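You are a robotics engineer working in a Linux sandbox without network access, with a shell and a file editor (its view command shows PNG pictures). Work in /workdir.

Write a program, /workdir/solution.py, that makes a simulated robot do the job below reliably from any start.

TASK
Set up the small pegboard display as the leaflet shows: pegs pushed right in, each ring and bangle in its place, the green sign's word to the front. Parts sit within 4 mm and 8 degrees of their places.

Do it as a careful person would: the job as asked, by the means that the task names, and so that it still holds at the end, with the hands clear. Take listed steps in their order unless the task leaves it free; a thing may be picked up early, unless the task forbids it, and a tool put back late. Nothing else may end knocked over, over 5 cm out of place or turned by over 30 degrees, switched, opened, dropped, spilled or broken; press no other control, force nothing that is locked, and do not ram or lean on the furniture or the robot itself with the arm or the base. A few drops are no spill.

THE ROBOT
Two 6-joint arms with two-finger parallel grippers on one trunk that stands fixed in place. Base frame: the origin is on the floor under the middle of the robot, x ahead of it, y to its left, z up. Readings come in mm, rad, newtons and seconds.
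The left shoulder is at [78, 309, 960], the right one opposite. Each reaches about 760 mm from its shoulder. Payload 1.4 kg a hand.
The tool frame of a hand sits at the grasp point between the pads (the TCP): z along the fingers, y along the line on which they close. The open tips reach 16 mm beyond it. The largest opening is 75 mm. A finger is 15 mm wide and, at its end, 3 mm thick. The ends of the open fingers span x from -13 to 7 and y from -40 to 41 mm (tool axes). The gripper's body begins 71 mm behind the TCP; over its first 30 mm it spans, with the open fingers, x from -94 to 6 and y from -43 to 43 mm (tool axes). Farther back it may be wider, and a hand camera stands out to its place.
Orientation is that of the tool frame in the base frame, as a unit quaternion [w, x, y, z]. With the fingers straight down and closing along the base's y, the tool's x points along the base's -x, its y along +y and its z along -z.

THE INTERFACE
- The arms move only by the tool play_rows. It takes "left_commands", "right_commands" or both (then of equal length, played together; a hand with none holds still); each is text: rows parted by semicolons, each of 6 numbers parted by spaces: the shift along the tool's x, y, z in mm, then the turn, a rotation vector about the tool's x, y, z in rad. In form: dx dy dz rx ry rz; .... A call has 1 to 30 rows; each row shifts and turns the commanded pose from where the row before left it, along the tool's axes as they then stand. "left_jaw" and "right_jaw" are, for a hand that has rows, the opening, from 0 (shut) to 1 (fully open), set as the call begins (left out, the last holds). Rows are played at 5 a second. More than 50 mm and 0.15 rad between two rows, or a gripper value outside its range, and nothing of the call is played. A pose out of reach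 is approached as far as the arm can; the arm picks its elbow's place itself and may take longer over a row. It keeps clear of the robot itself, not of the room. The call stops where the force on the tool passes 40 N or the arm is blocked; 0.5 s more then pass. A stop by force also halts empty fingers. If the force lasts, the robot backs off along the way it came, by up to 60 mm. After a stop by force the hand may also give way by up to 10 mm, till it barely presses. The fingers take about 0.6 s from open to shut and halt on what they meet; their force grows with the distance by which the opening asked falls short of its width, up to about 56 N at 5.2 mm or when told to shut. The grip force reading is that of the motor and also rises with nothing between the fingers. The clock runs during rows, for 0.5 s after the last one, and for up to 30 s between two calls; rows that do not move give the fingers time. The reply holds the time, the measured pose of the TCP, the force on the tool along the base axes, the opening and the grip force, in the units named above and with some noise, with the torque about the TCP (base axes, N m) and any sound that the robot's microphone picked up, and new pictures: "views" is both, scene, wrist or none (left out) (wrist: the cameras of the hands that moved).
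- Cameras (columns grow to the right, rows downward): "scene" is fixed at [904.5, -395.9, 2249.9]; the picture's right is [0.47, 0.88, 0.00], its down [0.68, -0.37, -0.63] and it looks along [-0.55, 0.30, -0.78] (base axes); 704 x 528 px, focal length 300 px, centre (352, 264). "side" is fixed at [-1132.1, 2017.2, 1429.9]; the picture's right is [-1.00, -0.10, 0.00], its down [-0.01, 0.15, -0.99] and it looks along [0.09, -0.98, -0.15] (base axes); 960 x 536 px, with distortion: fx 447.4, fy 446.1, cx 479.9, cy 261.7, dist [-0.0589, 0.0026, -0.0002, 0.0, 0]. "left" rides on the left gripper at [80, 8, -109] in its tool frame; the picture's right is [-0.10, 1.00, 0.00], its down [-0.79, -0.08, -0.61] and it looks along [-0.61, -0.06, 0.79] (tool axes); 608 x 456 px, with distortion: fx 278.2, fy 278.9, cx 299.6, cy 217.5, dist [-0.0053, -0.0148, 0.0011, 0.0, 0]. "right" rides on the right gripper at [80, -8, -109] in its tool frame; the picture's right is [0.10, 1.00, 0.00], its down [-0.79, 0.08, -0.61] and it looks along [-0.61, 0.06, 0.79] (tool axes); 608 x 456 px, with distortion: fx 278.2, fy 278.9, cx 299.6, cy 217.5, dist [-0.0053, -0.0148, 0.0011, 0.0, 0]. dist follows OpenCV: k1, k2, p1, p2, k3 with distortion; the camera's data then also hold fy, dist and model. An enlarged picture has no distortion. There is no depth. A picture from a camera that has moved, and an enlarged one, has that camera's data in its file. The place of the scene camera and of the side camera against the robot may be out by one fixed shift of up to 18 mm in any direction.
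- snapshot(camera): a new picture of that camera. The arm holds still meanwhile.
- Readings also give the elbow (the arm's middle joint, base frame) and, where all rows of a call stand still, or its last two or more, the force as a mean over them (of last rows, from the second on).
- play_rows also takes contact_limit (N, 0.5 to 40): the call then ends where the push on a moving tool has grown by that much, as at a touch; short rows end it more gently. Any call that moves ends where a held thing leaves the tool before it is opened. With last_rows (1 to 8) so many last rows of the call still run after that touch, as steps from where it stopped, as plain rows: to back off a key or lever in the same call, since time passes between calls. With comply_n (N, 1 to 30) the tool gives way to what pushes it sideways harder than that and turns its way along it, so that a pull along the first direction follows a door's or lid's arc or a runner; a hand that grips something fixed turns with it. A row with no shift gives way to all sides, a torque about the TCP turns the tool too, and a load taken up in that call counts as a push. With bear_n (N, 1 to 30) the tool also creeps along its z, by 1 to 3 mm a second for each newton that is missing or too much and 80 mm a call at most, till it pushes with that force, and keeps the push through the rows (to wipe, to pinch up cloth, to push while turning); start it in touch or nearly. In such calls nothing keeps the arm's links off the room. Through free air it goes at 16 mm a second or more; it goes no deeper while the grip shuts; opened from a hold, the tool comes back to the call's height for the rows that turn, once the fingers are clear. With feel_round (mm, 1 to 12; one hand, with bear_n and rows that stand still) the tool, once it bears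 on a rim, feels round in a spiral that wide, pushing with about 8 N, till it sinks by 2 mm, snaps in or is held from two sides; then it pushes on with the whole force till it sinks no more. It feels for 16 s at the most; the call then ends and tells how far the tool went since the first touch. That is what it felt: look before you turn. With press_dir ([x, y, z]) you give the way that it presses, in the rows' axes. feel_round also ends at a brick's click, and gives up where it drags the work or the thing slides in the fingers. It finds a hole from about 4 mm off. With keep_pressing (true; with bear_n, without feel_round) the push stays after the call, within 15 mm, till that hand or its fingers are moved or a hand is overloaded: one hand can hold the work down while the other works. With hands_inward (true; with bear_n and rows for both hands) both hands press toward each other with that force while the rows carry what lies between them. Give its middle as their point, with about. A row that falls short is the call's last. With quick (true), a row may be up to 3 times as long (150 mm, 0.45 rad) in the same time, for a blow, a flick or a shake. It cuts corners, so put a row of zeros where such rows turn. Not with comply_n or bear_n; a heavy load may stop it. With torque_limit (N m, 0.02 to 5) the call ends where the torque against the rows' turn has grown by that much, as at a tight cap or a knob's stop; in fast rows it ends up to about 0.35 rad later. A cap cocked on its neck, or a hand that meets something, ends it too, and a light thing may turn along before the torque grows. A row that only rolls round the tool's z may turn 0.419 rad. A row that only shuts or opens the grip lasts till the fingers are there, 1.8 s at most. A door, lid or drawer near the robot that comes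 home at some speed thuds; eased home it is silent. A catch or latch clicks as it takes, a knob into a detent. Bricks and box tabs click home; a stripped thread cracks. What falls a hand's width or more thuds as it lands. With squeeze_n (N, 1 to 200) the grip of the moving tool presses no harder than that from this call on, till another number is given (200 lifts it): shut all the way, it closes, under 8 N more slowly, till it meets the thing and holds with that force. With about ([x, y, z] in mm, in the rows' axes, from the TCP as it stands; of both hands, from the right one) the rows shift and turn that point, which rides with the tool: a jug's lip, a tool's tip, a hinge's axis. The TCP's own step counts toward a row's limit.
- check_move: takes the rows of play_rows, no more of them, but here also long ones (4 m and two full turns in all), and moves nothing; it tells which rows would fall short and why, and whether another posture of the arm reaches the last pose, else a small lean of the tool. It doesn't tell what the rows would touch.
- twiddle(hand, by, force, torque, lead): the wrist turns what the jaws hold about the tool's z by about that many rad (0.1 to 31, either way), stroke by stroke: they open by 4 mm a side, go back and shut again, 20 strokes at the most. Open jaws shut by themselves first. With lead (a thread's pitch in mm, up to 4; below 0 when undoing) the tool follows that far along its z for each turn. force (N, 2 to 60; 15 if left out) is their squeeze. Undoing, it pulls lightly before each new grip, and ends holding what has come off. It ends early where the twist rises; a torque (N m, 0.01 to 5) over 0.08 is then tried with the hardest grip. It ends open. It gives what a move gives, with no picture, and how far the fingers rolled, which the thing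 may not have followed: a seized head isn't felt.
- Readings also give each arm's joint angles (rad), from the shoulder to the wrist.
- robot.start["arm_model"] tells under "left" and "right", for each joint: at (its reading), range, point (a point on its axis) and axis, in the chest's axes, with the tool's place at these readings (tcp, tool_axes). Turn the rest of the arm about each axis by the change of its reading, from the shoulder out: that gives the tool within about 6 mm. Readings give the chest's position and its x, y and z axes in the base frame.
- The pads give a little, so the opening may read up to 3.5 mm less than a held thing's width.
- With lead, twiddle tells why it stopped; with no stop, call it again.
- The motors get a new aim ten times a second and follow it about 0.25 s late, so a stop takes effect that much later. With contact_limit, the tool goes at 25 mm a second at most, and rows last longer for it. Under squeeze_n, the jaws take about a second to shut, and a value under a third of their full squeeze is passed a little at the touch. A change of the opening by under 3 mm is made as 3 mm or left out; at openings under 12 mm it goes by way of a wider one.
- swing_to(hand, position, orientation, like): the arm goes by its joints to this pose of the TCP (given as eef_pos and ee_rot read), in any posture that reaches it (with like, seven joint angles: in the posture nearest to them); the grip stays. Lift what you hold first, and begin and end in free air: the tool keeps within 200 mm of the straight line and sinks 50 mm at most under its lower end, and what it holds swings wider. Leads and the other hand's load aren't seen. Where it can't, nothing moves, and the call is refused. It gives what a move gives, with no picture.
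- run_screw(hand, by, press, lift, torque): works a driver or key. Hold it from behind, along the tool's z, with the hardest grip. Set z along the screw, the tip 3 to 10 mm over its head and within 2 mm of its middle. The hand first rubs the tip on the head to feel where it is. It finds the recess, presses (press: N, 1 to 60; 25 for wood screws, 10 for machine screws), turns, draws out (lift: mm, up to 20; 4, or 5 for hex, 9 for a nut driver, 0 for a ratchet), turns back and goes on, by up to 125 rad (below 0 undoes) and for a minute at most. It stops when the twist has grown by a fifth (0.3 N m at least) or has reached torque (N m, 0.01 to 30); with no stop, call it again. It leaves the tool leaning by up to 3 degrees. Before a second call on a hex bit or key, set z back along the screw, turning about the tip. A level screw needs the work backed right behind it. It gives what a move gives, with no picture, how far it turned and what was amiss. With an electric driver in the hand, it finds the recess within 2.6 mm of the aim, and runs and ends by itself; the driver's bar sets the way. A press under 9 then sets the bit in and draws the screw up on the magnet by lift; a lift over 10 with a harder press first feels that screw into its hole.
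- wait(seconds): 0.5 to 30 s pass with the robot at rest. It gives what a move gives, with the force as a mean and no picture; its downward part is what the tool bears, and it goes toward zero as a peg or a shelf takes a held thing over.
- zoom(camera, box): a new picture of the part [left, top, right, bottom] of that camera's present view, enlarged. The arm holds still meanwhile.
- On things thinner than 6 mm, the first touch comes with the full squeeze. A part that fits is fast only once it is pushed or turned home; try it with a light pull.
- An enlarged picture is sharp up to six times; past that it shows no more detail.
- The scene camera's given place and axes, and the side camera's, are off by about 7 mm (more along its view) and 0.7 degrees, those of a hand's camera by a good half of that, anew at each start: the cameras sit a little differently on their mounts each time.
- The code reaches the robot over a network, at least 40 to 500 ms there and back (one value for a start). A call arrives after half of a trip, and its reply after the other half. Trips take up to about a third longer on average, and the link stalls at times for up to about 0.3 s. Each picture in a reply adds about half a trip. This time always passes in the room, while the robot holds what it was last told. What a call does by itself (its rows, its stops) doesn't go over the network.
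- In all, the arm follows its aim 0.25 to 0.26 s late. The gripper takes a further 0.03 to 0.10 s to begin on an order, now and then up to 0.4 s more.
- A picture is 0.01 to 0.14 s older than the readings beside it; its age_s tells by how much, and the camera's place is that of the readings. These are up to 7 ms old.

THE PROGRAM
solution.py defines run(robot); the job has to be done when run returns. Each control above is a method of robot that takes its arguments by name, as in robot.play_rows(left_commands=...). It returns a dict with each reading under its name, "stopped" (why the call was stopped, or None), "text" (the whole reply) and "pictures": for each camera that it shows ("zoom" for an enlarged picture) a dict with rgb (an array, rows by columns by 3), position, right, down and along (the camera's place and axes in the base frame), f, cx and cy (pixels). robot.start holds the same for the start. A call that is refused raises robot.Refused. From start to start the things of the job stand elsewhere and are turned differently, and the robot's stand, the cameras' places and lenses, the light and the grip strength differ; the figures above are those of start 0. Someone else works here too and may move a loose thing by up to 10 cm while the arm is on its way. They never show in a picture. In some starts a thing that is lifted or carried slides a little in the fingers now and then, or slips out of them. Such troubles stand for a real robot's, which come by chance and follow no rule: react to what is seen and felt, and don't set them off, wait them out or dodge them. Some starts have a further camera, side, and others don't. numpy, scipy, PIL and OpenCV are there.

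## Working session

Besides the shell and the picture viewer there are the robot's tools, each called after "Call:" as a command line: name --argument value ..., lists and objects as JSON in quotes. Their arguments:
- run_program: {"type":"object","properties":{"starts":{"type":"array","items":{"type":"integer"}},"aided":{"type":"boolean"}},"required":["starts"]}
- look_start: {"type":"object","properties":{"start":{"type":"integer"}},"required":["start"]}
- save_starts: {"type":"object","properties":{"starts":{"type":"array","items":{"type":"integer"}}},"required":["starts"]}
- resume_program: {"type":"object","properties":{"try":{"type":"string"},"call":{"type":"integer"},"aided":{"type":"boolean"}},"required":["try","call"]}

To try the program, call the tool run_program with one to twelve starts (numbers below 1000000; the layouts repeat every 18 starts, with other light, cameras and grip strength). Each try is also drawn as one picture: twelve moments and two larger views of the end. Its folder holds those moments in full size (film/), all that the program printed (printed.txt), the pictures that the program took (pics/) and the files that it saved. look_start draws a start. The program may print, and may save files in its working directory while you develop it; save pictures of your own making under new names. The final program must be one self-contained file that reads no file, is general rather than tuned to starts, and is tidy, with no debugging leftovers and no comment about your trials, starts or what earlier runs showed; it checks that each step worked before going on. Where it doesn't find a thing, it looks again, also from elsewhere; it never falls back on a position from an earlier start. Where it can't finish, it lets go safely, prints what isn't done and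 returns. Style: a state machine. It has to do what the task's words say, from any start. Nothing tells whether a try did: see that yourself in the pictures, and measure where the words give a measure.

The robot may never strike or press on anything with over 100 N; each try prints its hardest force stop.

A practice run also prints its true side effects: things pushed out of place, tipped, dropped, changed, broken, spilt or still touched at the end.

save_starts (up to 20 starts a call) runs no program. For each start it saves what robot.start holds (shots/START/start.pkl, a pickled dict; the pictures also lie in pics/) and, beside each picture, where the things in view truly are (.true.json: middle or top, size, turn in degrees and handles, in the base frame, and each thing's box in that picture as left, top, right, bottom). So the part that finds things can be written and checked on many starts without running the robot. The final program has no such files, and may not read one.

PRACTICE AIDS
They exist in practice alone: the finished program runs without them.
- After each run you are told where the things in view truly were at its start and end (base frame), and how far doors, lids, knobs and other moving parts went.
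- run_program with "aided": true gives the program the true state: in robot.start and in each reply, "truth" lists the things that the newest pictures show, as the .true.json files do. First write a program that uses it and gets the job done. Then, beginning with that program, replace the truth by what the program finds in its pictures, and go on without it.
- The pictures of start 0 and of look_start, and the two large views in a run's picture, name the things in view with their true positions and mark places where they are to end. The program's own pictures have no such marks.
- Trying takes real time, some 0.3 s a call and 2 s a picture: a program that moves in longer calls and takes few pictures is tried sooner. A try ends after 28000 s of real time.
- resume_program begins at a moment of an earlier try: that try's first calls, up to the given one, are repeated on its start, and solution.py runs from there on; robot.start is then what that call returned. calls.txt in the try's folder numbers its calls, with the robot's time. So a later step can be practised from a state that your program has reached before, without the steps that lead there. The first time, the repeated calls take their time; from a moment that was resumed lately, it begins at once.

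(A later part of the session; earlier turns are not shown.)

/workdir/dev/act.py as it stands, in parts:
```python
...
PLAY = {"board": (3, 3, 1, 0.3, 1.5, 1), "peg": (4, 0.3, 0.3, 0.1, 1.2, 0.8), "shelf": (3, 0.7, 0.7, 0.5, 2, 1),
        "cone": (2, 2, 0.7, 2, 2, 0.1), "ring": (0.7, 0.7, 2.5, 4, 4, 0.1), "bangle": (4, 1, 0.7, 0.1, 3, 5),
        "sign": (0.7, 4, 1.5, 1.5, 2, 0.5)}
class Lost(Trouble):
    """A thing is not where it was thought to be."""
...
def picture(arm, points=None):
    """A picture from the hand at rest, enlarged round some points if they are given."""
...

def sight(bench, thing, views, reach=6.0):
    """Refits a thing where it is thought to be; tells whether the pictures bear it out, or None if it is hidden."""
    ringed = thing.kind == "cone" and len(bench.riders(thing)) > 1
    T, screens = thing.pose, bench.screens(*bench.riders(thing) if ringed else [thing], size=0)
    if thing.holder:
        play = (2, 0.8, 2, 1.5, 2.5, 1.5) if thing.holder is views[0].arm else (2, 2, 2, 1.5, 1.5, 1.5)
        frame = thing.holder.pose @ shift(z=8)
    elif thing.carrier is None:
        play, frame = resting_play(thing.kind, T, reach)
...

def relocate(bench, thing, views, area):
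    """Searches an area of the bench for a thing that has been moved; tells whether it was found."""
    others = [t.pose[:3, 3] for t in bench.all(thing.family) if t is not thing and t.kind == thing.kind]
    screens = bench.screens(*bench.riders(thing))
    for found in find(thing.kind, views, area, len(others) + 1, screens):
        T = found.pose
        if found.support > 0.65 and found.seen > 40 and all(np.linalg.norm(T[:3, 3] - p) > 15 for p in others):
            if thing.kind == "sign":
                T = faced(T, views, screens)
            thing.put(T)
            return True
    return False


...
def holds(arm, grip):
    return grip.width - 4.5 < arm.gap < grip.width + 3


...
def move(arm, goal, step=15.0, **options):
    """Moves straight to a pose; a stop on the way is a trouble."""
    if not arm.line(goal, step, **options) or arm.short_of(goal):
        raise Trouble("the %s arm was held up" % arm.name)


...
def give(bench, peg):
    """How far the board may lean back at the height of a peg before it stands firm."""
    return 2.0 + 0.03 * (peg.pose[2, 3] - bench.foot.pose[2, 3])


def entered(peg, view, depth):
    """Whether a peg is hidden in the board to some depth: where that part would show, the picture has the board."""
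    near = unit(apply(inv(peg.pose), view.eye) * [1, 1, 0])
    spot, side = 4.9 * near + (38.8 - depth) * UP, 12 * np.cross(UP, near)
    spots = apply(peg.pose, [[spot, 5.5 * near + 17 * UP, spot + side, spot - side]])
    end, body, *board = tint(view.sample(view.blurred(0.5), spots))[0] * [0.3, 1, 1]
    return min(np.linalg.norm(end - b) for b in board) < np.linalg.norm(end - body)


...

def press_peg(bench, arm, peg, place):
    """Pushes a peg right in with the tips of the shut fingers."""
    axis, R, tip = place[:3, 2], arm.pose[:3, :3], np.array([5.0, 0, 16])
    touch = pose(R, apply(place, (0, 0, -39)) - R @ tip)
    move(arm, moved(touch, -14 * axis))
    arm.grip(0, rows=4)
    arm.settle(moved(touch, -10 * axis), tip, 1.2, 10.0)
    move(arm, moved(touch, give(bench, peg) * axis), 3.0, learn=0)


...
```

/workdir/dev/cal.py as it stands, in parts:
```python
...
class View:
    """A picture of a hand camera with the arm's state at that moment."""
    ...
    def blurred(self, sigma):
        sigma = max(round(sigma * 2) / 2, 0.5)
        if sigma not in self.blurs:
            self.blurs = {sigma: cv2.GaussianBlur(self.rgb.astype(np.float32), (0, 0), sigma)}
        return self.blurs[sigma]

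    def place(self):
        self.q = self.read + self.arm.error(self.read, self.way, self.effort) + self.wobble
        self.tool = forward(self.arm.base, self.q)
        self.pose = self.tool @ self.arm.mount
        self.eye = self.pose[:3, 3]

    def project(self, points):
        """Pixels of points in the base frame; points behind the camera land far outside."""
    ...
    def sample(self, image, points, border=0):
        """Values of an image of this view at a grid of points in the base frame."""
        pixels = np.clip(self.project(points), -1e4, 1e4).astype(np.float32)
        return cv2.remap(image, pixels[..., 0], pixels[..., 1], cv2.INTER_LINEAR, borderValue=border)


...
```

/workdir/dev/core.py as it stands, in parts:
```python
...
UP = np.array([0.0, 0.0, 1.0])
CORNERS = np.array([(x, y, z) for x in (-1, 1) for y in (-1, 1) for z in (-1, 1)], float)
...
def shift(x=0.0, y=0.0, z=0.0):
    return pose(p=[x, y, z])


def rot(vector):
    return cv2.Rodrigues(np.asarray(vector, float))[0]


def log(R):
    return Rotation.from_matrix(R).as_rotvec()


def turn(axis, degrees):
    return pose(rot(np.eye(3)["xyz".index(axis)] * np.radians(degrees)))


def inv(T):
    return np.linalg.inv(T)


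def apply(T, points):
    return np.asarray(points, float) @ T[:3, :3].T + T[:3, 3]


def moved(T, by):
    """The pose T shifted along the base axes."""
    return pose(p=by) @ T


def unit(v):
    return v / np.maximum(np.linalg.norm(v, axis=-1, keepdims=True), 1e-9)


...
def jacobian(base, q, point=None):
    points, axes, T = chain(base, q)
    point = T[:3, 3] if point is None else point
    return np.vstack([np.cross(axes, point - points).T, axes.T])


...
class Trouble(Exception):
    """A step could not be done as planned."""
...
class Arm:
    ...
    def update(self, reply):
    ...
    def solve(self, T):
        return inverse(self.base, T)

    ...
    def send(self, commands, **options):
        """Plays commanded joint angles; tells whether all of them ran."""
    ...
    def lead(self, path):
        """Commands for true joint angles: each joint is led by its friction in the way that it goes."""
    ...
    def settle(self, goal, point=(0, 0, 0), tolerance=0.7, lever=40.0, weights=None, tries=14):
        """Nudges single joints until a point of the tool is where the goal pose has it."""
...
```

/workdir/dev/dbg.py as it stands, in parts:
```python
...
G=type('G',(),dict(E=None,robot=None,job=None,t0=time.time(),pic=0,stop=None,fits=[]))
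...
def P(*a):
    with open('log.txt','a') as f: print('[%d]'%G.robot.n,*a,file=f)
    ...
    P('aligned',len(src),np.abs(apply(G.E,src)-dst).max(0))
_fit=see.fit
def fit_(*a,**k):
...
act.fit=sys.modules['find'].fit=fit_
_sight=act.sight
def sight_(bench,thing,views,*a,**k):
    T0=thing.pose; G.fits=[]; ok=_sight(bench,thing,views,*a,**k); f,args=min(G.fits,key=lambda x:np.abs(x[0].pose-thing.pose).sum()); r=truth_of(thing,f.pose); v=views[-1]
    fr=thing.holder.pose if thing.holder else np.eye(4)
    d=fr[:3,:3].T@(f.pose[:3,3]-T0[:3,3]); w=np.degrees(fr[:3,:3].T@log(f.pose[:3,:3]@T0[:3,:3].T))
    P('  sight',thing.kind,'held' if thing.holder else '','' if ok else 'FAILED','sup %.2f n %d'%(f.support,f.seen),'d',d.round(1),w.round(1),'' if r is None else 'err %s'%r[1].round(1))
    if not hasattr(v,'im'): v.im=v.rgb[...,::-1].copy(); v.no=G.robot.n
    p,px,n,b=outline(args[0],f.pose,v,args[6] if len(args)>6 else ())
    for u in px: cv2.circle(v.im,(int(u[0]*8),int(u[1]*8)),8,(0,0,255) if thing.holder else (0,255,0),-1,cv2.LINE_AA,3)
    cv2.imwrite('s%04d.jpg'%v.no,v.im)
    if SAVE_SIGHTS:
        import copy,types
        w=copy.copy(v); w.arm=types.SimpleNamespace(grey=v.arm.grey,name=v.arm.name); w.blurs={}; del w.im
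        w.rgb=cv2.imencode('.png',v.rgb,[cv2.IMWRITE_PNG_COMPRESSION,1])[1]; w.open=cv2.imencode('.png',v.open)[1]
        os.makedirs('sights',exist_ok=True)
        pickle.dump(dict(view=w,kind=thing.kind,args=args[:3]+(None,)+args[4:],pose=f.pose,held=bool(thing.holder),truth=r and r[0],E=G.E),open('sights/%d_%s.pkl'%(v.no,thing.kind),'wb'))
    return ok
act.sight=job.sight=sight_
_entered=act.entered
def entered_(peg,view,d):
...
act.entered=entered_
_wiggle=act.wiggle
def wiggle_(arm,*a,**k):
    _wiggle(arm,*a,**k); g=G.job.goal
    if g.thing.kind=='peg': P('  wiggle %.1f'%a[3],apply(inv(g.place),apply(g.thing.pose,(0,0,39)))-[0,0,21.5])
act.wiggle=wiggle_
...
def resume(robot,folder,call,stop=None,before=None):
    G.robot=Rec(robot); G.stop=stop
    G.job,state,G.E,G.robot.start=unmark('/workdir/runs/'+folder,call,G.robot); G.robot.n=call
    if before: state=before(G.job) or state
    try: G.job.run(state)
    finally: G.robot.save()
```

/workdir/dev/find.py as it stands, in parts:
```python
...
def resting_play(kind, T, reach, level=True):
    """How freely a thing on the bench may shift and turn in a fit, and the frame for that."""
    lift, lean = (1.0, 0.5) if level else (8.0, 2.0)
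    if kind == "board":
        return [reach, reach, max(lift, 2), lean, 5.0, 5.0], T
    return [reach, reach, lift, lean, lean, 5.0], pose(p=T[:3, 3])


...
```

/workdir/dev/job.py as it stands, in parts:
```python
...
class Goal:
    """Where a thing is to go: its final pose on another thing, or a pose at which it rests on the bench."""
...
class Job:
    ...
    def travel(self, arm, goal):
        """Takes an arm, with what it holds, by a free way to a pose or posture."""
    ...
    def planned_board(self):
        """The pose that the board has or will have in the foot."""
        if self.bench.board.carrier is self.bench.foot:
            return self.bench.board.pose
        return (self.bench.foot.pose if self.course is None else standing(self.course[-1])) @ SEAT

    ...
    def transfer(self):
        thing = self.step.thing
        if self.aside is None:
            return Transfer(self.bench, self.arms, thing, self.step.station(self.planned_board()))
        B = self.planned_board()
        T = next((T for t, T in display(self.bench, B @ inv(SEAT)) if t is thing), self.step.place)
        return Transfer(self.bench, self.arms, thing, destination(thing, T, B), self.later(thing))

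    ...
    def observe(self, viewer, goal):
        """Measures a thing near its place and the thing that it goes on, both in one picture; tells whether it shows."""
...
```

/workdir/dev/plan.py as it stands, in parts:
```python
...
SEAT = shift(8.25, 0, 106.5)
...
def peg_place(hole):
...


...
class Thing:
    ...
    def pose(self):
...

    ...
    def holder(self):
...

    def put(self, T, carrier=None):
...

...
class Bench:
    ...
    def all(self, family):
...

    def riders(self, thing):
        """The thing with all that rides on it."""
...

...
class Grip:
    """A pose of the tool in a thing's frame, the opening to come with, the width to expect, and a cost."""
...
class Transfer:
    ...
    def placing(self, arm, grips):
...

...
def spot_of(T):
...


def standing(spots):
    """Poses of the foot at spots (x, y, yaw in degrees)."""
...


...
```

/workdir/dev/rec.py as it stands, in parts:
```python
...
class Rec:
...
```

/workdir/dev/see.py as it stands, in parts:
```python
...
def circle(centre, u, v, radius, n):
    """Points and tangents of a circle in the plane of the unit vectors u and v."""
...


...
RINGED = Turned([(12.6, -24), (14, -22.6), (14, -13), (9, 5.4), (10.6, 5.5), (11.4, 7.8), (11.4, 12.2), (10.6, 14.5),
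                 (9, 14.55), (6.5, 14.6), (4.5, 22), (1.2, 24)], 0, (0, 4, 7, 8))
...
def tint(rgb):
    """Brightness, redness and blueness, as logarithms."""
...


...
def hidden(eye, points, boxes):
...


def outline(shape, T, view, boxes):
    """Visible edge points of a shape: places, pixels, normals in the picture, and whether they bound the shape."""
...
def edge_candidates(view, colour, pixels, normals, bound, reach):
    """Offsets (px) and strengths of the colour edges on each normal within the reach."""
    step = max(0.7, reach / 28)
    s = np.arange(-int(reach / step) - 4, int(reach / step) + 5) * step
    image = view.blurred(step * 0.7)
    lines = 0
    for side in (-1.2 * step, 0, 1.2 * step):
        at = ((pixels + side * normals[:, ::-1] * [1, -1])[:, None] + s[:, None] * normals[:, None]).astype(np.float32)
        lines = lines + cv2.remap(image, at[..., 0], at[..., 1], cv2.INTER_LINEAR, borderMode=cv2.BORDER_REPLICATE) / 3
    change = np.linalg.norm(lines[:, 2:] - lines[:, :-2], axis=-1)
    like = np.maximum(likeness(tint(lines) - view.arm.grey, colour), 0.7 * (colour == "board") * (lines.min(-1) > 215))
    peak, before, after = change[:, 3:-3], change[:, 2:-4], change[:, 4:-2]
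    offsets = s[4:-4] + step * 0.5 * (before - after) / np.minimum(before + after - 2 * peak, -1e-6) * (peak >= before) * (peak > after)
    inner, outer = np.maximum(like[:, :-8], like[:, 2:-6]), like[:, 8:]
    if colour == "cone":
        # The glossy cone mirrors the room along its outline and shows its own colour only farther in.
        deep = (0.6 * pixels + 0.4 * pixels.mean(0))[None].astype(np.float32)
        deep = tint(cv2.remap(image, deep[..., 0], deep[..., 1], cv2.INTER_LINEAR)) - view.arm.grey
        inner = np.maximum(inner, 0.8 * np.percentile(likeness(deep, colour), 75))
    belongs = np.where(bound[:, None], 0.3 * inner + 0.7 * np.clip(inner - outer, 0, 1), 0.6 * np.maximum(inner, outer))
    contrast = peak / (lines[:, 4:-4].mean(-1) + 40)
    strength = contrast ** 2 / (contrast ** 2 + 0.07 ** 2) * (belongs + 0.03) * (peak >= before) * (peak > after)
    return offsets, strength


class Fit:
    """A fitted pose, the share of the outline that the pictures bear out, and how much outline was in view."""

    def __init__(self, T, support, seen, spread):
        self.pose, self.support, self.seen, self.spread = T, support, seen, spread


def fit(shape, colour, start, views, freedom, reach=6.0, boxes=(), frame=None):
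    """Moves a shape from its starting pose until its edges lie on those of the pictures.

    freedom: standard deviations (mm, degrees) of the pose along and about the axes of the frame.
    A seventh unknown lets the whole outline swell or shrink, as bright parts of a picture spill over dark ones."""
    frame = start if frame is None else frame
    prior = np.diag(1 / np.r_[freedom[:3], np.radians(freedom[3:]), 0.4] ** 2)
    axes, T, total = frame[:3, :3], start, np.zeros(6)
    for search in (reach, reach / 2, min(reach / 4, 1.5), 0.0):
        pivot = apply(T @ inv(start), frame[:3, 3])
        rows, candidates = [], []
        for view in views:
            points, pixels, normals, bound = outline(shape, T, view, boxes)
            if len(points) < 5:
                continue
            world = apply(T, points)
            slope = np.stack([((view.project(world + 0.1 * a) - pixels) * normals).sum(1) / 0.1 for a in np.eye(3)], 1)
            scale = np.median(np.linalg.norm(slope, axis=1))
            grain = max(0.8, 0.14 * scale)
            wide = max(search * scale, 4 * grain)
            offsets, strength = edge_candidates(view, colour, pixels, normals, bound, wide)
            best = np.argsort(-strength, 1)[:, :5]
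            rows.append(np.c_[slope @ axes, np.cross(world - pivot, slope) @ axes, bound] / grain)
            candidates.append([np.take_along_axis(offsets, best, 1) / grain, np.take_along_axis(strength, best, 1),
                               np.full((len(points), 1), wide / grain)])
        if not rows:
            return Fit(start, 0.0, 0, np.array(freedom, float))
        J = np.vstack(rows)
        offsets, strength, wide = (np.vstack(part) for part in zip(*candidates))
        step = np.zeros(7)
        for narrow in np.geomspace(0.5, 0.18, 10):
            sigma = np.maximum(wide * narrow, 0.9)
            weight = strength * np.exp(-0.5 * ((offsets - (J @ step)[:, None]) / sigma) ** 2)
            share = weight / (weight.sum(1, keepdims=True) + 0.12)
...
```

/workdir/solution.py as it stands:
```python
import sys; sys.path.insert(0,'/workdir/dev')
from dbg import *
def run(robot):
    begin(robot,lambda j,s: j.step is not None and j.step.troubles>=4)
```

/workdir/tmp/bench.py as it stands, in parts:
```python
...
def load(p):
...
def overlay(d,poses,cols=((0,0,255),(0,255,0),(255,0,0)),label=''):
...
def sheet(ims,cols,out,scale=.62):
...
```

View /workdir/tmp/a.png

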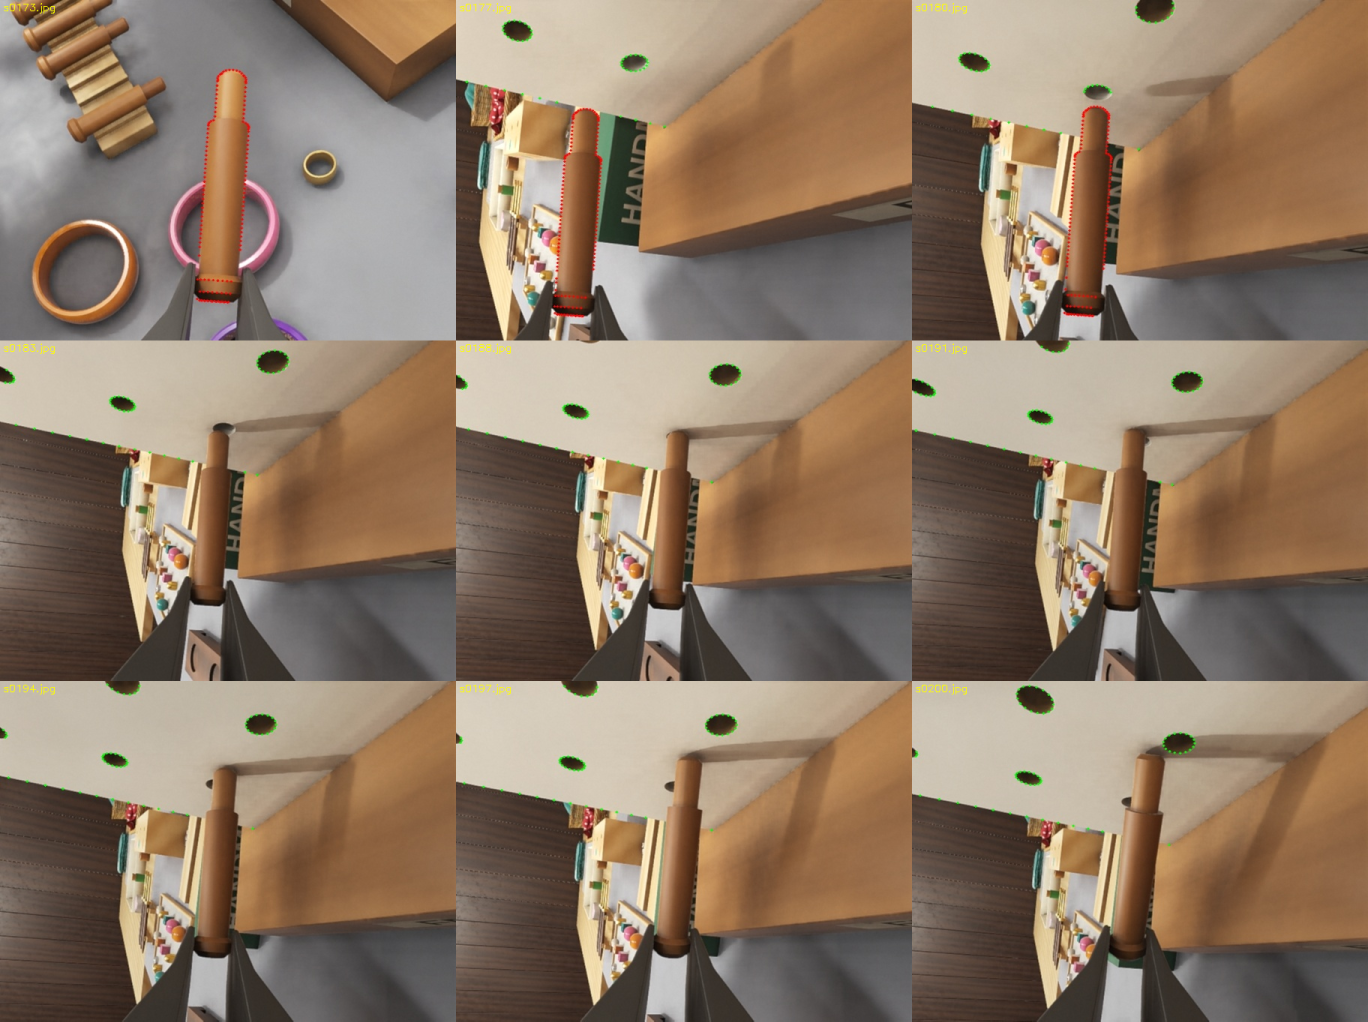

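```bash
cd /workdir; python - <<'E'
s=open('dev/see.py').read()
s=s.replace('''    """Offsets (px) and strengths of the colour edges on each normal within the reach."""''','''    """The edges on each normal within the reach: offsets (px), strengths, and how well they suit the colour."""''')
s=s.replace('''    strength = contrast ** 2 / (contrast ** 2 + 0.07 ** 2) * (belongs + 0.03) * (peak >= before) * (peak > after)
    return offsets, strength
''','''    return offsets, contrast ** 2 / (contrast ** 2 + 0.07 ** 2) * (peak >= before) * (peak > after), belongs + 0.03
''')
s=s[:s.index('class Fit:')]+'''class Fit:
    """A fitted pose, how many points of its outline were in view, and the shares of them that the pictures bear out:
    by an edge of the thing's colour (support), and by any edge at all."""

    def __init__(self, T, seen, support, edges):
        self.pose, self.seen, self.support, self.edges = T, seen, support, edges
        self.merit = 0.4 * support + 0.6 * edges


def fit(shape, colour, start, views, freedom, reach=6.0, boxes=(), frame=None, blind=False):
    """Moves a shape from its starting pose until its edges lie on those of the pictures; a blind fit takes any edge.

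    freedom: standard deviations (mm, degrees) of the pose along and about the axes of the frame.
    A seventh unknown lets the whole outline swell or shrink, as bright parts of a picture spill over dark ones."""
    frame = start if frame is None else frame
    prior = np.diag(1 / np.r_[freedom[:3], np.radians(freedom[3:]), 0.4] ** 2)
    axes, T, total = frame[:3, :3], start, np.zeros(6)
    for search in (reach, reach / 2, min(reach / 4, 1.5), 0.0):
        pivot = apply(T @ inv(start), frame[:3, 3])
        rows, candidates = [], []
        for view in views:
            points, pixels, normals, bound = outline(shape, T, view, boxes)
            if len(points) < 5:
                continue
            world = apply(T, points)
            slope = np.stack([((view.project(world + 0.1 * a) - pixels) * normals).sum(1) / 0.1 for a in np.eye(3)], 1)
            scale = np.median(np.linalg.norm(slope, axis=1))
            grain = max(0.8, 0.14 * scale)
            wide = max(search * scale, 4 * grain)
            offsets, edge, belongs = edge_candidates(view, colour, pixels, normals, bound, wide)
            plain, suited = edge * np.where(bound, 0.33, 0.6)[:, None], edge * belongs
            best = np.argsort(-(plain if blind else suited + 0.01 * edge), 1)[:, :5]
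            rows.append(np.c_[slope @ axes, np.cross(world - pivot, slope) @ axes, bound] / grain)
            candidates.append([np.take_along_axis(values, best, 1) for values in (offsets / grain, plain, suited)]
                              + [np.full((len(points), 1), wide / grain)])
        if not rows:
            return Fit(start, 0, 0.0, 0.0)
        J = np.vstack(rows)
        offsets, plain, suited, wide = (np.vstack(part) for part in zip(*candidates))
        step = np.zeros(7)
        for narrow in np.geomspace(0.5, 0.18, 10):
            sigma = np.maximum(wide * narrow, 0.9)
            weight = (plain if blind else suited) * np.exp(-0.5 * ((offsets - (J @ step)[:, None]) / sigma) ** 2)
            share = weight / (weight.sum(1, keepdims=True) + 0.12)
            w = share.sum(1) / sigma[:, 0] ** 2 / 4
            aim = (share * offsets).sum(1) / (share.sum(1) + 1e-9)
            step = np.linalg.solve(J.T @ (J * w[:, None]) + prior, J.T @ (w * aim) - prior @ np.r_[total, 0])
        total += step[:6]
        T = pose(rot(axes @ step[3:6]), pivot + axes @ step[:3]) @ pose(p=-pivot) @ T
    near = np.abs(offsets - (J @ step)[:, None]) < 2
    return Fit(T, len(J), *(float(np.mean((strength * near).max(1) > 0.2)) for strength in (suited, plain)))


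def careful_fit(shape, colour, start, views, freedom, reach, boxes, frame, variants):
    """A fit that, unless it is beyond doubt, is weighed against blind ones and against those from varied poses."""
    def fitted(T, search, blind=False):
        return fit(shape, colour, T, views, freedom, search, boxes, T @ inv(start) @ frame, blind)

    def worth(f):
        moves = np.linalg.norm(f.pose[:3, 3] - start[:3, 3])
        return f.merit + 0.03 * (f is first) - 0.03 * min(moves / reach, 2) - (f.seen < 0.6 * first.seen)

    first = fitted(start, reach)
    if first.merit > 0.93 or not first.seen:
        return first
    rivals = [first, fitted(start, 2.0, True), fitted(first.pose, 1.0, True), fitted(start, reach, True)]
    best = max(rivals, key=worth)
    if best.merit < 0.93:
        rivals += [fitted(T, 4.0, first.support < 0.6) for T in variants(best.pose)]
    return max(rivals, key=worth)
'''
open('dev/see.py','w').write(s)

s=open('dev/act.py').read()
a=s.index('def sight(');b=s.index('def relocate(')
s=s[:a]+'''def looseness(bench, thing, viewer, reach):
    """How freely a thing may shift (mm) and turn (degrees) along and about the axes of a frame, and that frame."""
    if thing.holder:
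        play = (1.2, 0.6, 1.2, 2.5, 5, 0.1) if thing.kind == "peg" else (2, 0.8, 2, 1.5, 2.5, 1.5)
        return play if thing.holder is viewer else (2, 2, 2, 1.5, 1.5, 1.5), thing.holder.pose @ shift(z=8)
    if thing.carrier is None:
        return resting_play(thing.kind, thing.pose, reach)
    pivot = apply(thing.pose, {"board": (0, 0, -105), "peg": (0, 0, 28)}.get(thing.family, (0, 0, 0)))
    return PLAY[thing.family], pose(bench.foot.pose[:3, :3], pivot)


def sight(bench, thing, views, reach=6.0):
    """Refits a thing where it is thought to be; tells whether the pictures bear it out, or None if it is hidden."""
    ringed = thing.kind == "cone" and len(bench.riders(thing)) > 1
    T, screens = thing.pose, bench.screens(*bench.riders(thing) if ringed else [thing], size=0)
    play, frame = looseness(bench, thing, views[0].arm, reach)

    def variants(S):
        """Long things also fit fairly well when slid along, and a held peg may have swivelled between the pads."""
        if thing.kind == "peg":
            swivels = [frame @ turn("y", a) @ inv(frame) @ T for a in (-16, -8, 8, 16) if thing.holder]
            return swivels + [S @ shift(z=z) for z in (-5, 5)]
        slides = (-30, -20, -10, 10, 20, 30) if thing.carrier is None else (-6, 6) * (thing.kind == "sign")
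        return [S @ shift(y=y) for y in slides if thing.shape.half[1] > 60]

    found = careful_fit(*((RINGED, None) if ringed else (thing.shape, thing.colour)), T, views, play, reach, screens, frame, variants)
    if found.seen < 24:
        return None
    if found.merit < 0.5 or (found.support < 0.45 and found.edges < (0.65 if thing.holder else 0.75)):
        return False
    if thing.holder is views[0].arm and thing.kind != "peg":
        # A part that is half hidden is measured worse than it was in free air.
        thing.seen = max(thing.seen, found.seen)
        if found.seen < 0.8 * thing.seen and np.linalg.norm(found.pose[:3, 3] - T[:3, 3]) < 4:
            return True
    if thing.carrier is bench.foot:
        bench.foot.put(standing(spot_of(found.pose @ inv(SEAT))))
    thing.put(found.pose, thing.carrier)
    return True


'''+s[b:]
a=s.index('def entered(');b=s.index('def press_peg(')
s=s[:a]+'''def sunk(peg, view, place):
    """How deep a peg is in its hole, told by how much of its thin end shows against the board."""
    near, z = unit(apply(inv(peg.pose), view.eye) * [1, 1, 0]), np.arange(23.5, 38.6, 0.5)
    beside = circle(21.5 * UP, unit(apply(inv(place), view.eye) * [1, 1, 0]), np.zeros(3), 0, 0)
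    lines = [apply(peg.pose, 4.9 * near + z[:, None] * UP), apply(peg.pose, 7 * near + (z[:, None] - 22) * UP),
             apply(place, circle(21.5 * UP, *np.eye(3)[:2], 15.0, len(z))[0])]
    end, body, board = tint(view.sample(view.blurred(0.5), np.array(lines))) * [0.3, 1, 1]
    showing = np.linalg.norm(end - np.median(board, 0), axis=1) - np.linalg.norm(end - np.median(body, 0), axis=1)
    return 38.8 - z[np.cumsum(np.r_[0, showing[:-1]]).argmax()]


def wiggle(arm, point, start, end, across, sway, phase=0.0, rows=28):
    """Goes from one pose to another while the wrist sways a point of the tool to all sides in the plane of two axes."""
    n = np.arange(1, rows + 1)
    heading, size = phase + np.pi * n / rows, sway * np.sin(np.pi * n / 3.5)
    path = arm.solve(np.array([moved(end, max(0, 1 - 1.4 * k / rows) * (start - end)[:3, 3]) for k in n]))
    levers = across @ jacobian(arm.base, arm.q, apply(arm.pose, point))[:3, 3:5]
    path[:, 3:5] += np.c_[np.cos(heading), np.sin(heading)] * size[:, None] @ np.linalg.pinv(levers, 0.15).T
    if not arm.send(arm.lead(path)[0]):
        raise Trouble("the %s arm was stopped" % arm.name)


def seat_peg(bench, arm, peg, place):
    """Rubs the peg's tip lightly on the hole and works it in; after a miss it backs off and aims anew.

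    place() gives the peg's present place. Positions are those of the tip, from the mouth of the hole."""
    mouth = np.zeros(3)

    def at(position):
        return place() @ pose(p=position - 17.5 * UP) @ inv(peg.local)

    def tip():
        return apply(peg.local, (0, 0, 39))

    def look():
        view = picture(arm, apply(peg.pose, CORNERS * [60, 60, 42] + [0, 0, 10]))
        if not holds(arm, peg.grip):
            raise Lost(peg)
        if not sight(bench, bench.board, [view], 9.0):
            raise Lost(bench.board)
        sight(bench, peg, [view], 4.0)
        return view, apply(inv(place()) @ peg.pose, (0, 0, 39)) - 21.5 * UP

    for attempt in range(7):
        move(arm, at(mouth - 4 * UP), 6.0, learn=0)
        look()
        arm.settle(at(mouth - 1.5 * UP), tip(), 0.7, 20.0, tries=6)
        start, reached, stalls = mouth, 0.0, 0
        arm.forces["press"] = (tip(), 1.0 * place()[:3, 2])
        while stalls < (3 if reached else 1):
            end = start + UP * (min(6.5, 17.5 - reached) if reached else give(bench, peg) / 2)
            wiggle(arm, tip(), at(start), at(end), place()[:3, :2].T, 3.0 + 0.3 * attempt + stalls, 0.9 * (attempt + stalls))
            view, start = look()
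            depth = sunk(peg, view, place())
            if min(depth, start[2] + 1.5) > 12:
                return
            stalls, reached = (0, depth) if depth > max(reached + 1, 2.9) else (stalls + 1, reached)
        del arm.forces["press"]
        move(arm, moved(arm.pose, -(reached + 4) * place()[:3, 2]), 3.0, learn=0)
        if not reached:
            # The tip has touched the board, which tells how far off the board is along the line of sight.
            ray = start + 21.5 * UP - apply(inv(place()), view.eye)
            mouth = (mouth + ray / ray[2] * np.clip(start[2], -3, 3)) / 2
    raise Trouble("a peg does not find its hole")


'''+s[b:]
s=s.replace('''    beside = circle(21.5 * UP, unit(apply(inv(place), view.eye) * [1, 1, 0]), np.zeros(3), 0, 0)
''','')
open('dev/act.py','w').write(s)

s=open('dev/dbg.py').read()
a=s.index('_fit=see.fit');b=s.index('_sight=act.sight')
s=s[:a]+'''_fit=see.careful_fit
def fit_(*a,**k):
    f=_fit(*a,**k); G.fits=G.fits[-8:]+[(f,a[:8])]; return f
act.careful_fit=fit_
'''+s[b:]
s=s.replace("'sup %.2f n %d'%(f.support,f.seen)","'sup %.2f/%.2f n %d'%(f.support,f.edges,f.seen)")
a=s.index('_entered=act.entered');b=s.index('_wiggle=act.wiggle')
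s=s[:a]+'''_sunk=act.sunk
def sunk_(peg,view,place):
    r=_sunk(peg,view,place); P('  sunk %.1f'%r,apply(inv(place),apply(peg.pose,(0,0,39)))-[0,0,21.5],'tilt',np.degrees(inv(place)[:2,:3]@peg.pose[:3,2]).round(1)); return r
act.sunk=sunk_
'''+s[b:]
s=s.replace("P('  wiggle %.1f'%a[3]","P('  wiggle %.1f'%a[4]")
open('dev/dbg.py','w').write(s)
E
cat > tmp/t1.py <<'E'
from lg import *
import dbg,act
dbg.SAVE_SIGHTS=False
os.makedirs('/workdir/tmp/o',exist_ok=True); os.chdir('/workdir/tmp/o')
G.robot=type('R',(),dict(n=0,truth=None))
run,c0,c1=sys.argv[1],int(sys.argv[2]),int(sys.argv[3])
dbg.P=lambda *a: print('[%d]'%G.robot.n,*a)
j,state,E,m=at(run,c0); peg=j.step.thing; arm=peg.holder; b=j.bench
f='/workdir/runs/'+run; log=pickle.load(open(f+'/log.pkl','rb')); pics=sorted(glob.glob(f+'/pics/*.json'),key=lambda p:int(os.path.basename(p).split('_')[0]))
shots=[e['n'] for e in log if e['name'] in('zoom','snapshot')]; pic=dict(zip(shots,pics[-len(shots):]))
for e in log:
    if not m<e['n']<=c1: continue
    G.robot.n=e['n']
    if e['n'] in pic:
        d=json.load(open(pic[e['n']])); d['rgb']=cv2.imread(pic[e['n']][:-4]+'png')[...,::-1]; v=View(arm,d)
        act.sight(b,b.board,[v],9.0); act.sight(b,peg,[v],4.0); act.sunk(peg,v,j.step.place)
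    elif 'left_eef_pos' in e['r']:
        for a in j.arms: a.update(e['r'])
E
cd tmp; export OMP_NUM_THREADS=1 OPENBLAS_NUM_THREADS=1; time python t1.py 058_start37 173 203 | cut -c1-120;  python t1.py 058_start41 312 360 | cut -c1-120 | grep -v board
```

```text
[177]   sight board   sup 0.96/0.92 n 53 d [ 0.4 -0.6 -0.1] [ 0.  -0.1  0.1] 
[177]   sight peg held  sup 0.91/0.95 n 144 d [0.  0.1 0. ] [ 0.1 -0.1 -0. ] 
[177]   sunk 0.8 [-16.27   5.41 -19.82] tilt [0.3 0.4]
[180]   sight board   sup 1.00/0.98 n 56 d [ 0.1  0.  -0.3] [-0.   0.  -0.1] 
[180]   sight peg held  sup 0.89/0.96 n 141 d [0.  0.  0.1] [-0.2 -0.2  0. ] 
[180]   sunk 0.8 [ 0.45  1.16 -6.24] tilt [0.3 0.4]
[183]   sight board   sup 1.00/0.98 n 66 d [-0.8  1.6  0.1] [-0.   0.   0.3] 
[183]   sight peg held  sup 0.92/0.98 n 140 d [ 0.  0. -0.] [-0. -0.  0.] 
[183]   sunk 0.3 [-2.17 -0.23 -2.99] tilt [-0.1 -0.3]
[188]   sight board   sup 0.99/1.00 n 67 d [ 4.7 -0.1  0.1] [-0.1  0.5 -1.1] 
[188]   sight peg held  sup 0.87/0.95 n 141 d [ 0.3 -0.1 -0.6] [-0.3  0.7  0. ] 
[188]   sunk 0.3 [-0.88 -4.03 -0.63] tilt [-0.7 -0.6]
[191]   sight board   sup 1.00/0.99 n 80 d [2.5 1.5 0.1] [ 0.  -0.1 -1. ] 
[191]   sight peg held  sup 0.90/0.93 n 136 d [ 0.7  0.1 -1. ] [0.4 2.5 0. ] 
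[191]   sunk 0.3 [-5.58 -8.83 -0.74] tilt [-1.6 -2.9]
[194]   sight board   sup 0.94/0.94 n 71 d [ 3.5  2.4 -0.1] [-0.1  0.1 -1.3] 
[194]   sight peg held  sup 0.94/0.97 n 132 d [ 0.6 -0.2 -1.1] [-0.4  2.5  0. ] 
[194]   sunk 0.3 [ -1.14 -14.76  -0.85] tilt [-1.8 -5.6]
[197]   sight board   sup 1.00/0.96 n 71 d [0.6 0.6 0.4] [ 0.2 -0.7 -0.7] 
[197]   sight peg held  sup 0.85/0.89 n 124 d [ 1.4  0.7 -0.3] [-1.9  3.3  0.1] 
[197]   sunk 0.3 [  0.33 -15.39   2.4 ] tilt [-0.8 -9.7]
[200]   sight board   sup 1.00/0.96 n 79 d [ 0.7 -0.4 -0.3] [-0.   0.2  0. ] 
[200]   sight peg held  sup 0.91/0.96 n 129 d [  2.8   0.  -12.8] [ 0.1 21.   0.1] 
[200]   sunk 0.3 [ -6.78 -38.55  -1.7 ] tilt [ -7.  -29.4]
[203]   sight board   sup 1.00/0.97 n 71 d [ 1.2 -0.3  0.3] [-0.1  0.4 -0.2] 
[203]   sight peg held  sup 0.95/0.96 n 128 d [ 0.3 -0.1 -4.4] [-0.1  7.9 -0. ] 
[203]   sunk 0.3 [ -7.67 -43.73  -2.34] tilt [ -8.4 -34. ]
[315]   sight peg held  sup 0.96/0.99 n 141 d [-0.1  0.2 -4.5] [-0.1  2.9  0. ] 
[315]   sunk 1.3 [-15.65   2.51 -25.39] tilt [-0.7  2.4]
[318]   sight peg held  sup 0.94/0.99 n 143 d [ 0.1  0.  -0. ] [0.1 0.1 0. ] 
[318]   sunk 0.3 [-1.36  5.43 -8.7 ] tilt [-0.9  2.8]
[321]   sight peg held  sup 0.94/0.99 n 138 d [ 0. -0. -0.] [-0.1 -0.   0. ] 
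[321]   sunk 1.8 [-3.6   4.17 -8.57] tilt [-1.1  2.7]
[327]   sight peg held  sup 0.94/0.99 n 139 d [-0.1  0.   0.1] [-0.1 -0.1  0. ] 
[327]   sunk 1.3 [ 2.08  7.36 -0.53] tilt [-1.6  2.6]
[330]   sight peg held  sup 0.94/0.99 n 139 d [ 0.  0. -0.] [-0. -0.  0.] 
[330]   sunk 1.3 [ 3.18  7.46 -0.44] tilt [-0.9  2.3]
[333]   sight peg held  sup 0.94/0.99 n 139 d [ 0.1 -0.  -0. ] [0.  0.1 0. ] 
[333]   sunk 1.3 [ 2.13  6.58 -0.44] tilt [-0.6  2.2]
[336]   sight peg held  sup 0.94/0.99 n 139 d [ 0.1 -0.  -0. ] [0.1 0.1 0. ] 
[336]   sunk 1.3 [ 0.79  5.87 -0.37] tilt [-0.7  2.1]
[339]   sight peg held  sup 0.96/1.00 n 140 d [ 0.2 -0.  -0.1] [0.2 0.3 0. ] 
[339]   sunk 1.3 [-4.34  4.23 -0.49] tilt [-0.8  2.5]
[342]   sight peg held  sup 0.93/0.97 n 144 d [ 0.1  0.  -0.1] [-0.1  0.3  0. ] 
[342]   sunk 1.3 [-5.24  5.05 -0.51] tilt [-0.9  2.9]
[345]   sight peg held  sup 0.94/0.99 n 144 d [ 0.1  0.1 -0.1] [-0.4  0.2  0. ] 
[345]   sunk 1.3 [ 1.11  5.04 -0.4 ] tilt [-1.3  2.8]
[348]   sight peg held  sup 0.92/0.97 n 143 d [ 0.1  0.  -0. ] [0.  0.2 0. ] 
[348]   sunk 1.3 [ 3.44  7.03 -0.49] tilt [-1.1  3.1]
[351]   sight peg held  sup 0.92/0.99 n 142 d [ 0.1 -0.1 -0.1] [0.1 0.2 0. ] 
[351]   sunk 1.3 [ 3.14  7.83 -0.57] tilt [-1.7  3.4]
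[356]   sight peg held  sup 0.90/0.97 n 143 d [ 0.   0.  -0.1] [-0.  -0.1 -0. ] 
[356]   sunk 1.3 [-14.8   19.3  -55.47] tilt [-2.  -4.2]
[359]   sight peg held  sup 0.92/0.98 n 143 d [ 0.  -0.1  0. ] [-0.   0.1  0. ] 
[359]   sunk 1.3 [-17.67   2.21 -25.18] tilt [-0.2  2.6]
real	0m1.746s
user	0m1.580s
sys	0m0.083s
```

```bash
cd /workdir; cat > tmp/exp_peg.py <<'E'
import sys; sys.path.insert(0,'/workdir/dev')
from dbg import *
import dbg
dbg.SAVE_SIGHTS=False
def before(j):
    b=j.bench; peg=j.step.thing; arm=peg.holder
    for hole in HOLES_TO_TRY:
        goal=j.step=Goal(peg,b.board,peg_place(hole)); plan=j.transfer()
        costs=plan.placing(arm,[Grip(inv(peg.local),30,18)])[0]
        P('HOLE',hole,costs.min(),'foot',spot_of(b.foot.pose))
        if np.isinf(costs.min()): continue
        like=int(costs.argmin())
        station=lambda: goal.station(j.planned_board())
        stops=lambda: [moved(station().poses[like]@inv(peg.local),d) for d in station().way]
        try:
            j.travel(arm,stops()[1]); j.observe(arm,goal); move(arm,stops()[0]); j.observe(arm,goal)
            seat_peg(b,arm,peg,lambda: station().poses[like]); P('IN')
        except Trouble as t: P('TROUBLE',t)
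        arm.forces.pop('press',None)
        for T in stops(): move(arm,T,5.0)
    G.stop=lambda j,s: True
def run(robot):
    resume(robot,FOLDER,CALL,None,before)
HOLES_TO_TRY=[(3,0),(3,2),(2,4),(0,0),(0,2),(0,4)]
E
(cat tmp/exp_peg.py; echo "FOLDER,CALL='058_start37',173") > solution.py; cat tmp/show.sh
```

```text
#!/bin/bash
# condensed log: show.sh RUN [from call]
awk -v c=${2:-0} -F'[][]' '$2>=c' /workdir/runs/$1/log.txt | grep -v "CARRY\|CHOOSE\|  grip\|  by " | sed 's/  */ /g; s/ sight//' | cut -c1-150
```

Call:
resume_program --try "058_start37" --call 173 --aided true

```text
start 37: the program ran to its end; ended at 735 s after 186 calls; force stops 0; side effects: show peg is still touched; picture: runs/059_start37/film.png
truly, at the start (base frame, mm): display foot middle [466.0, 83.0, 757.0], turned -92.0 degrees; small pegboard middle [473.0, 362.0, 865.0], turned -4.0 degrees; display peg middle [278.0, 168.0, 759.0], turned -79.0 degrees; display peg middle [285.0, 130.0, 759.0], turned -79.0 degrees; display peg middle [292.0, 95.0, 759.0], turned -79.0 degrees; display peg middle [299.0, 60.0, 759.0], turned -79.0 degrees; display peg middle [307.0, 24.0, 759.0], turned -79.0 degrees; display peg middle [314.0, -11.0, 759.0], turned -79.0 degrees; ring shelf middle [289.0, 294.0, 748.0], turned -79.0 degrees; ring cone middle [571.0, -87.0, 764.0], turned -59.0 degrees; wide band ring middle [435.0, -106.0, 744.0], turned -69.0 degrees; ring cone middle [521.0, -165.0, 764.0], turned -49.0 degrees; wide band ring middle [493.0, -259.0, 744.0], turned -86.0 degrees; resin bangle middle [354.0, -230.0, 748.0], turned -84.0 degrees; resin bangle middle [261.0, -125.0, 748.0], turned -88.0 degrees; resin bangle middle [245.0, -248.0, 748.0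], turned -88.0 degrees
truly, at the end (base frame, mm): display foot middle [512.0, 91.0, 757.0], turned -71.0 degrees; small pegboard middle [519.0, 93.0, 864.0], turned -71.0 degrees; display peg middle [277.0, 168.0, 759.0], turned -79.0 degrees; display peg middle [285.0, 131.0, 759.0], turned -79.0 degrees; display peg middle [292.0, 95.0, 759.0], turned -79.0 degrees; display peg middle [299.0, 60.0, 759.0], turned -79.0 degrees; display peg middle [487.0, -11.0, 960.0], turned -70.0 degrees; display peg middle [314.0, -11.0, 759.0], turned -79.0 degrees; ring shelf middle [289.0, 294.0, 748.0], turned -79.0 degrees; ring cone middle [571.0, -87.0, 764.0], turned -59.0 degrees; wide band ring middle [435.0, -106.0, 744.0], turned -69.0 degrees; ring cone middle [521.0, -165.0, 764.0], turned -49.0 degrees; wide band ring middle [493.0, -259.0, 744.0], turned -86.0 degrees; resin bangle middle [354.0, -230.0, 748.0], turned -84.0 degrees; resin bangle middle [261.0, -125.0, 748.0], turned -88.0 degrees; resin bangle middle [245.0, -248.0, 748.0], turned -88.0 degrees
```

```bash
cd /workdir; grep -E "HOLE|IN$|TROUBLE|sunk|settle|wiggle|FAILED|!" runs/059_start37/log.txt | cut -c1-110; grep "sight board" runs/059_start37/log.txt | awk -F' d ' '{print $2}' | cut -c1-60 | awk 'NR%3==0'
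```

```text
[173] HOLE (3, 0) 1.32153568390081 foot [501.29  80.89  17.17]
[189]   settle 0.48 in 6
[190]   wiggle 3.0 [-0.54 -2.14  4.2 ]
[192]   sunk 4.3 [ 0.01 -1.71  3.66] tilt [ 0.3 -0.4]
[193]   wiggle 3.0 [-0.27 -2.36 10.58]
[195]   sunk 10.8 [-0.09 -1.77 10.53] tilt [-0.4  0.4]
[196]   wiggle 3.0 [-0.49 -1.96 17.31]
[198]   sunk 15.3 [ 0.13 -1.69 16.94] tilt [-0.2  0.2]
[198] IN
[200] HOLE (3, 2) 4.032188361016728 foot [502.09  80.37  17.24]
[215]   settle 1.59 in 6
[216]   wiggle 3.0 [  1.41 -90.44   0.72]
[218]   sunk 0.3 [ 0.85  0.97 -0.59] tilt [-1.1 -0.2]
[225]   settle 0.53 in 3
[226]   wiggle 3.3 [  2.32 -90.69   0.49]
[228]   sunk 0.3 [ 3.04  0.64 -0.54] tilt [0.1 0.1]
[236]   settle 0.51 in 4
[237]   wiggle 3.6 [  0.17 -93.36   3.34]
[239]   sunk 3.3 [ 0.22 -1.82  2.8 ] tilt [-0.1 -0.2]
[240]   wiggle 3.6 [ -0.47 -92.58  10.42]
[242]   sunk 10.8 [ 0.07 -1.71 10.23] tilt [0.1 0.1]
[243]   wiggle 3.6 [ -0.   -92.17  17.04]
[245]   sunk 15.3 [ 0.14 -1.59 16.89] tilt [-0.3  0.2]
[245] IN
[247] HOLE (2, 4) 1.1435245679268928 foot [502.22  80.08  17.24]
[262]   settle 2.05 in 6
[263]   wiggle 3.0 [ -40.04 -179.46    0.2 ]
[265]   sunk 0.8 [ 5.27  1.46 -0.59] tilt [-0.3  0. ]
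[274]   settle 0.68 in 5
[275]   wiggle 3.3 [ -45.31 -182.61    4.12]
[277]   sunk 4.3 [ 0.07 -2.17  3.89] tilt [-0.3 -0.6]
[278]   wiggle 3.3 [ -45.6  -182.8    11.58]
[280]   sunk 11.8 [-0.05 -1.94 11.46] tilt [-0.4  0.3]
[281]   wiggle 3.3 [ -45.2  -182.04   18.17]
[283]   sunk 15.3 [-0.04 -2.09 16.77] tilt [-1.  -0.4]
[283] IN
[285] HOLE (0, 0) 0.7325847488295253 foot [501.48  81.1   17.38]
[300]   settle 0.83 in 6
[301]   wiggle 3.0 [-135.48   -1.61    5.18]
[303]   sunk 5.8 [-0.11 -2.06  5.14] tilt [ 0.1 -0.6]
[304]   wiggle 3.0 [-135.24   -2.14   11.84]
[306]   sunk 12.3 [-0.2  -1.85 11.78] tilt [-0.2  0.2]
[306] IN
[308] HOLE (0, 2) 0.8073793412069764 foot [502.77  80.23  17.24]
[321]   settle 0.64 in 4
[322]   wiggle 3.0 [-135.49  -91.81    5.91]
[324]   sunk 6.8 [-0.16 -2.25  6.21] tilt [-0.1 -0.4]
[325]   wiggle 3.0 [-135.17  -92.05   13.24]
[327]   sunk 13.8 [-0.16 -1.91 13.1 ] tilt [-0.1  0.5]
[327] IN
[329] HOLE (0, 4) 1.0120481611159042 foot [502.08  80.39  17.38]
[342]   settle 0.68 in 4
[343]   wiggle 3.0 [-132.17 -181.1     4.08]
[345]   sunk 0.3 [ 3.34 -0.22 -0.71] tilt [-0.3 -1.1]
[351]   settle 0.51 in 2
[352]   wiggle 3.3 [-135.62 -181.43    6.27]
[354]   sunk 7.3 [-0.1  -2.33  6.47] tilt [-0.4 -0.4]
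[355]   wiggle 3.3 [-135.92 -182.81   15.49]
[357]   sunk 15.3 [-0.2 -2.6 15.2] tilt [-0.4 -0.3]
[357] IN
[-0.7  1.1 -0.1] [-0.   0.   0.2] err [ 0.3  0.7 -0.8]
[0.5 0.4 0.1] [-0.1  0.3  0. ] err [ 0.5 -0.  -0.7]
[-1.   1.3 -0. ] [-0.   0.   0.1] err [-0.4  1.2 -0.3]
[1.6 0.1 0.1] [-0.2  0.6 -0. ] err [ 1.2  0.4 -1.4]
[ 0.  -0.2  0.1] [-0.  0.  0.] err [ 1.2 -0.4 -0.2]
[0.2 0.4 0.1] [-0.  -0.1 -0. ] err [ 0.9  0.3 -0.5]
[-0.9 -0.6 -0.1] [ 0.2 -0.6 -0. ] err [ 0.3  0.4 -0.4]
[ 1.1  0.6 -0.3] [-0.2  0.7  0.1] err [ 0.7  0.9 -1.4]
[-0.5  0.4  0.1] [0. 0. 0.] err [1.2 0.4 0.2]
[-0.6  0.5  0. ] [-0.  -0.1  0. ] err [1.2 0.1 0. ]
[-0.4 -0.1 -0.1] [0.  0.1 0. ] err [ 1.3 -0.3 -0.1]
[-0.2  0.2  0.2] [0.1 0.  0.1] err [ 1.   0.2 -0.1]
[-0.8 -0.6 -0.4] [ 0.2 -0.7 -0.1] err [ 1.3  0.1 -0.4]
```

```bash
cd /workdir/tmp; export OMP_NUM_THREADS=1 OPENBLAS_NUM_THREADS=1; cat > t2.py <<'E'
from bench import *
for run in ('058_start38','057_start11'):
    log=pickle.load(open('/workdir/runs/%s/log.pkl'%run,'rb'))
    seen=[(e['n'],t) for e in log for t in (e['r'].get('truth') or []) if 'sign' in t['name']]
    print(run,len(seen),seen[:1],seen[-1:])
ims=[]
for n in (1058,1061,1071,1075,1080,1117):
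    for p in glob.glob('/workdir/runs/058_start38/sights/%d_sign.pkl'%n):
        d=load(p); ims.append(overlay(d,[d['pose']]))
print(sorted(int(os.path.basename(p).split('_')[0]) for p in glob.glob('/workdir/runs/058_start38/sights/*_sign.pkl')))
sheet(ims,3,'a.png',.85)
E
python t2.py
```

```text
058_start38 0 [] []
057_start11 178 [(777, {'name': 'header sign', 'centre': [492.0, 214.0, 762.0], 'size': [140.0, 32.0, 45.0], 'yaw': 9.0, 'tilt': 0, 'foot_top_z': [740.0, 785.0]})] [(1027, {'name': 'header sign', 'centre': [486.0, -14.0, 990.0], 'size': [140.0, 32.0, 45.0], 'yaw': -76.0, 'tilt': 1, 'foot_top_z': [967.0, 1012.0]})]
[1058, 1061, 1071, 1075, 1078, 1080, 1091, 1093, 1117, 1122, 1125, 1132, 1136, 1139, 1141, 1171, 1176, 1179, 1189, 1193, 1196, 1198, 1214, 1216, 1240, 1245, 1248, 1260, 1264, 1267, 1269, 1278, 1280, 1310]
```

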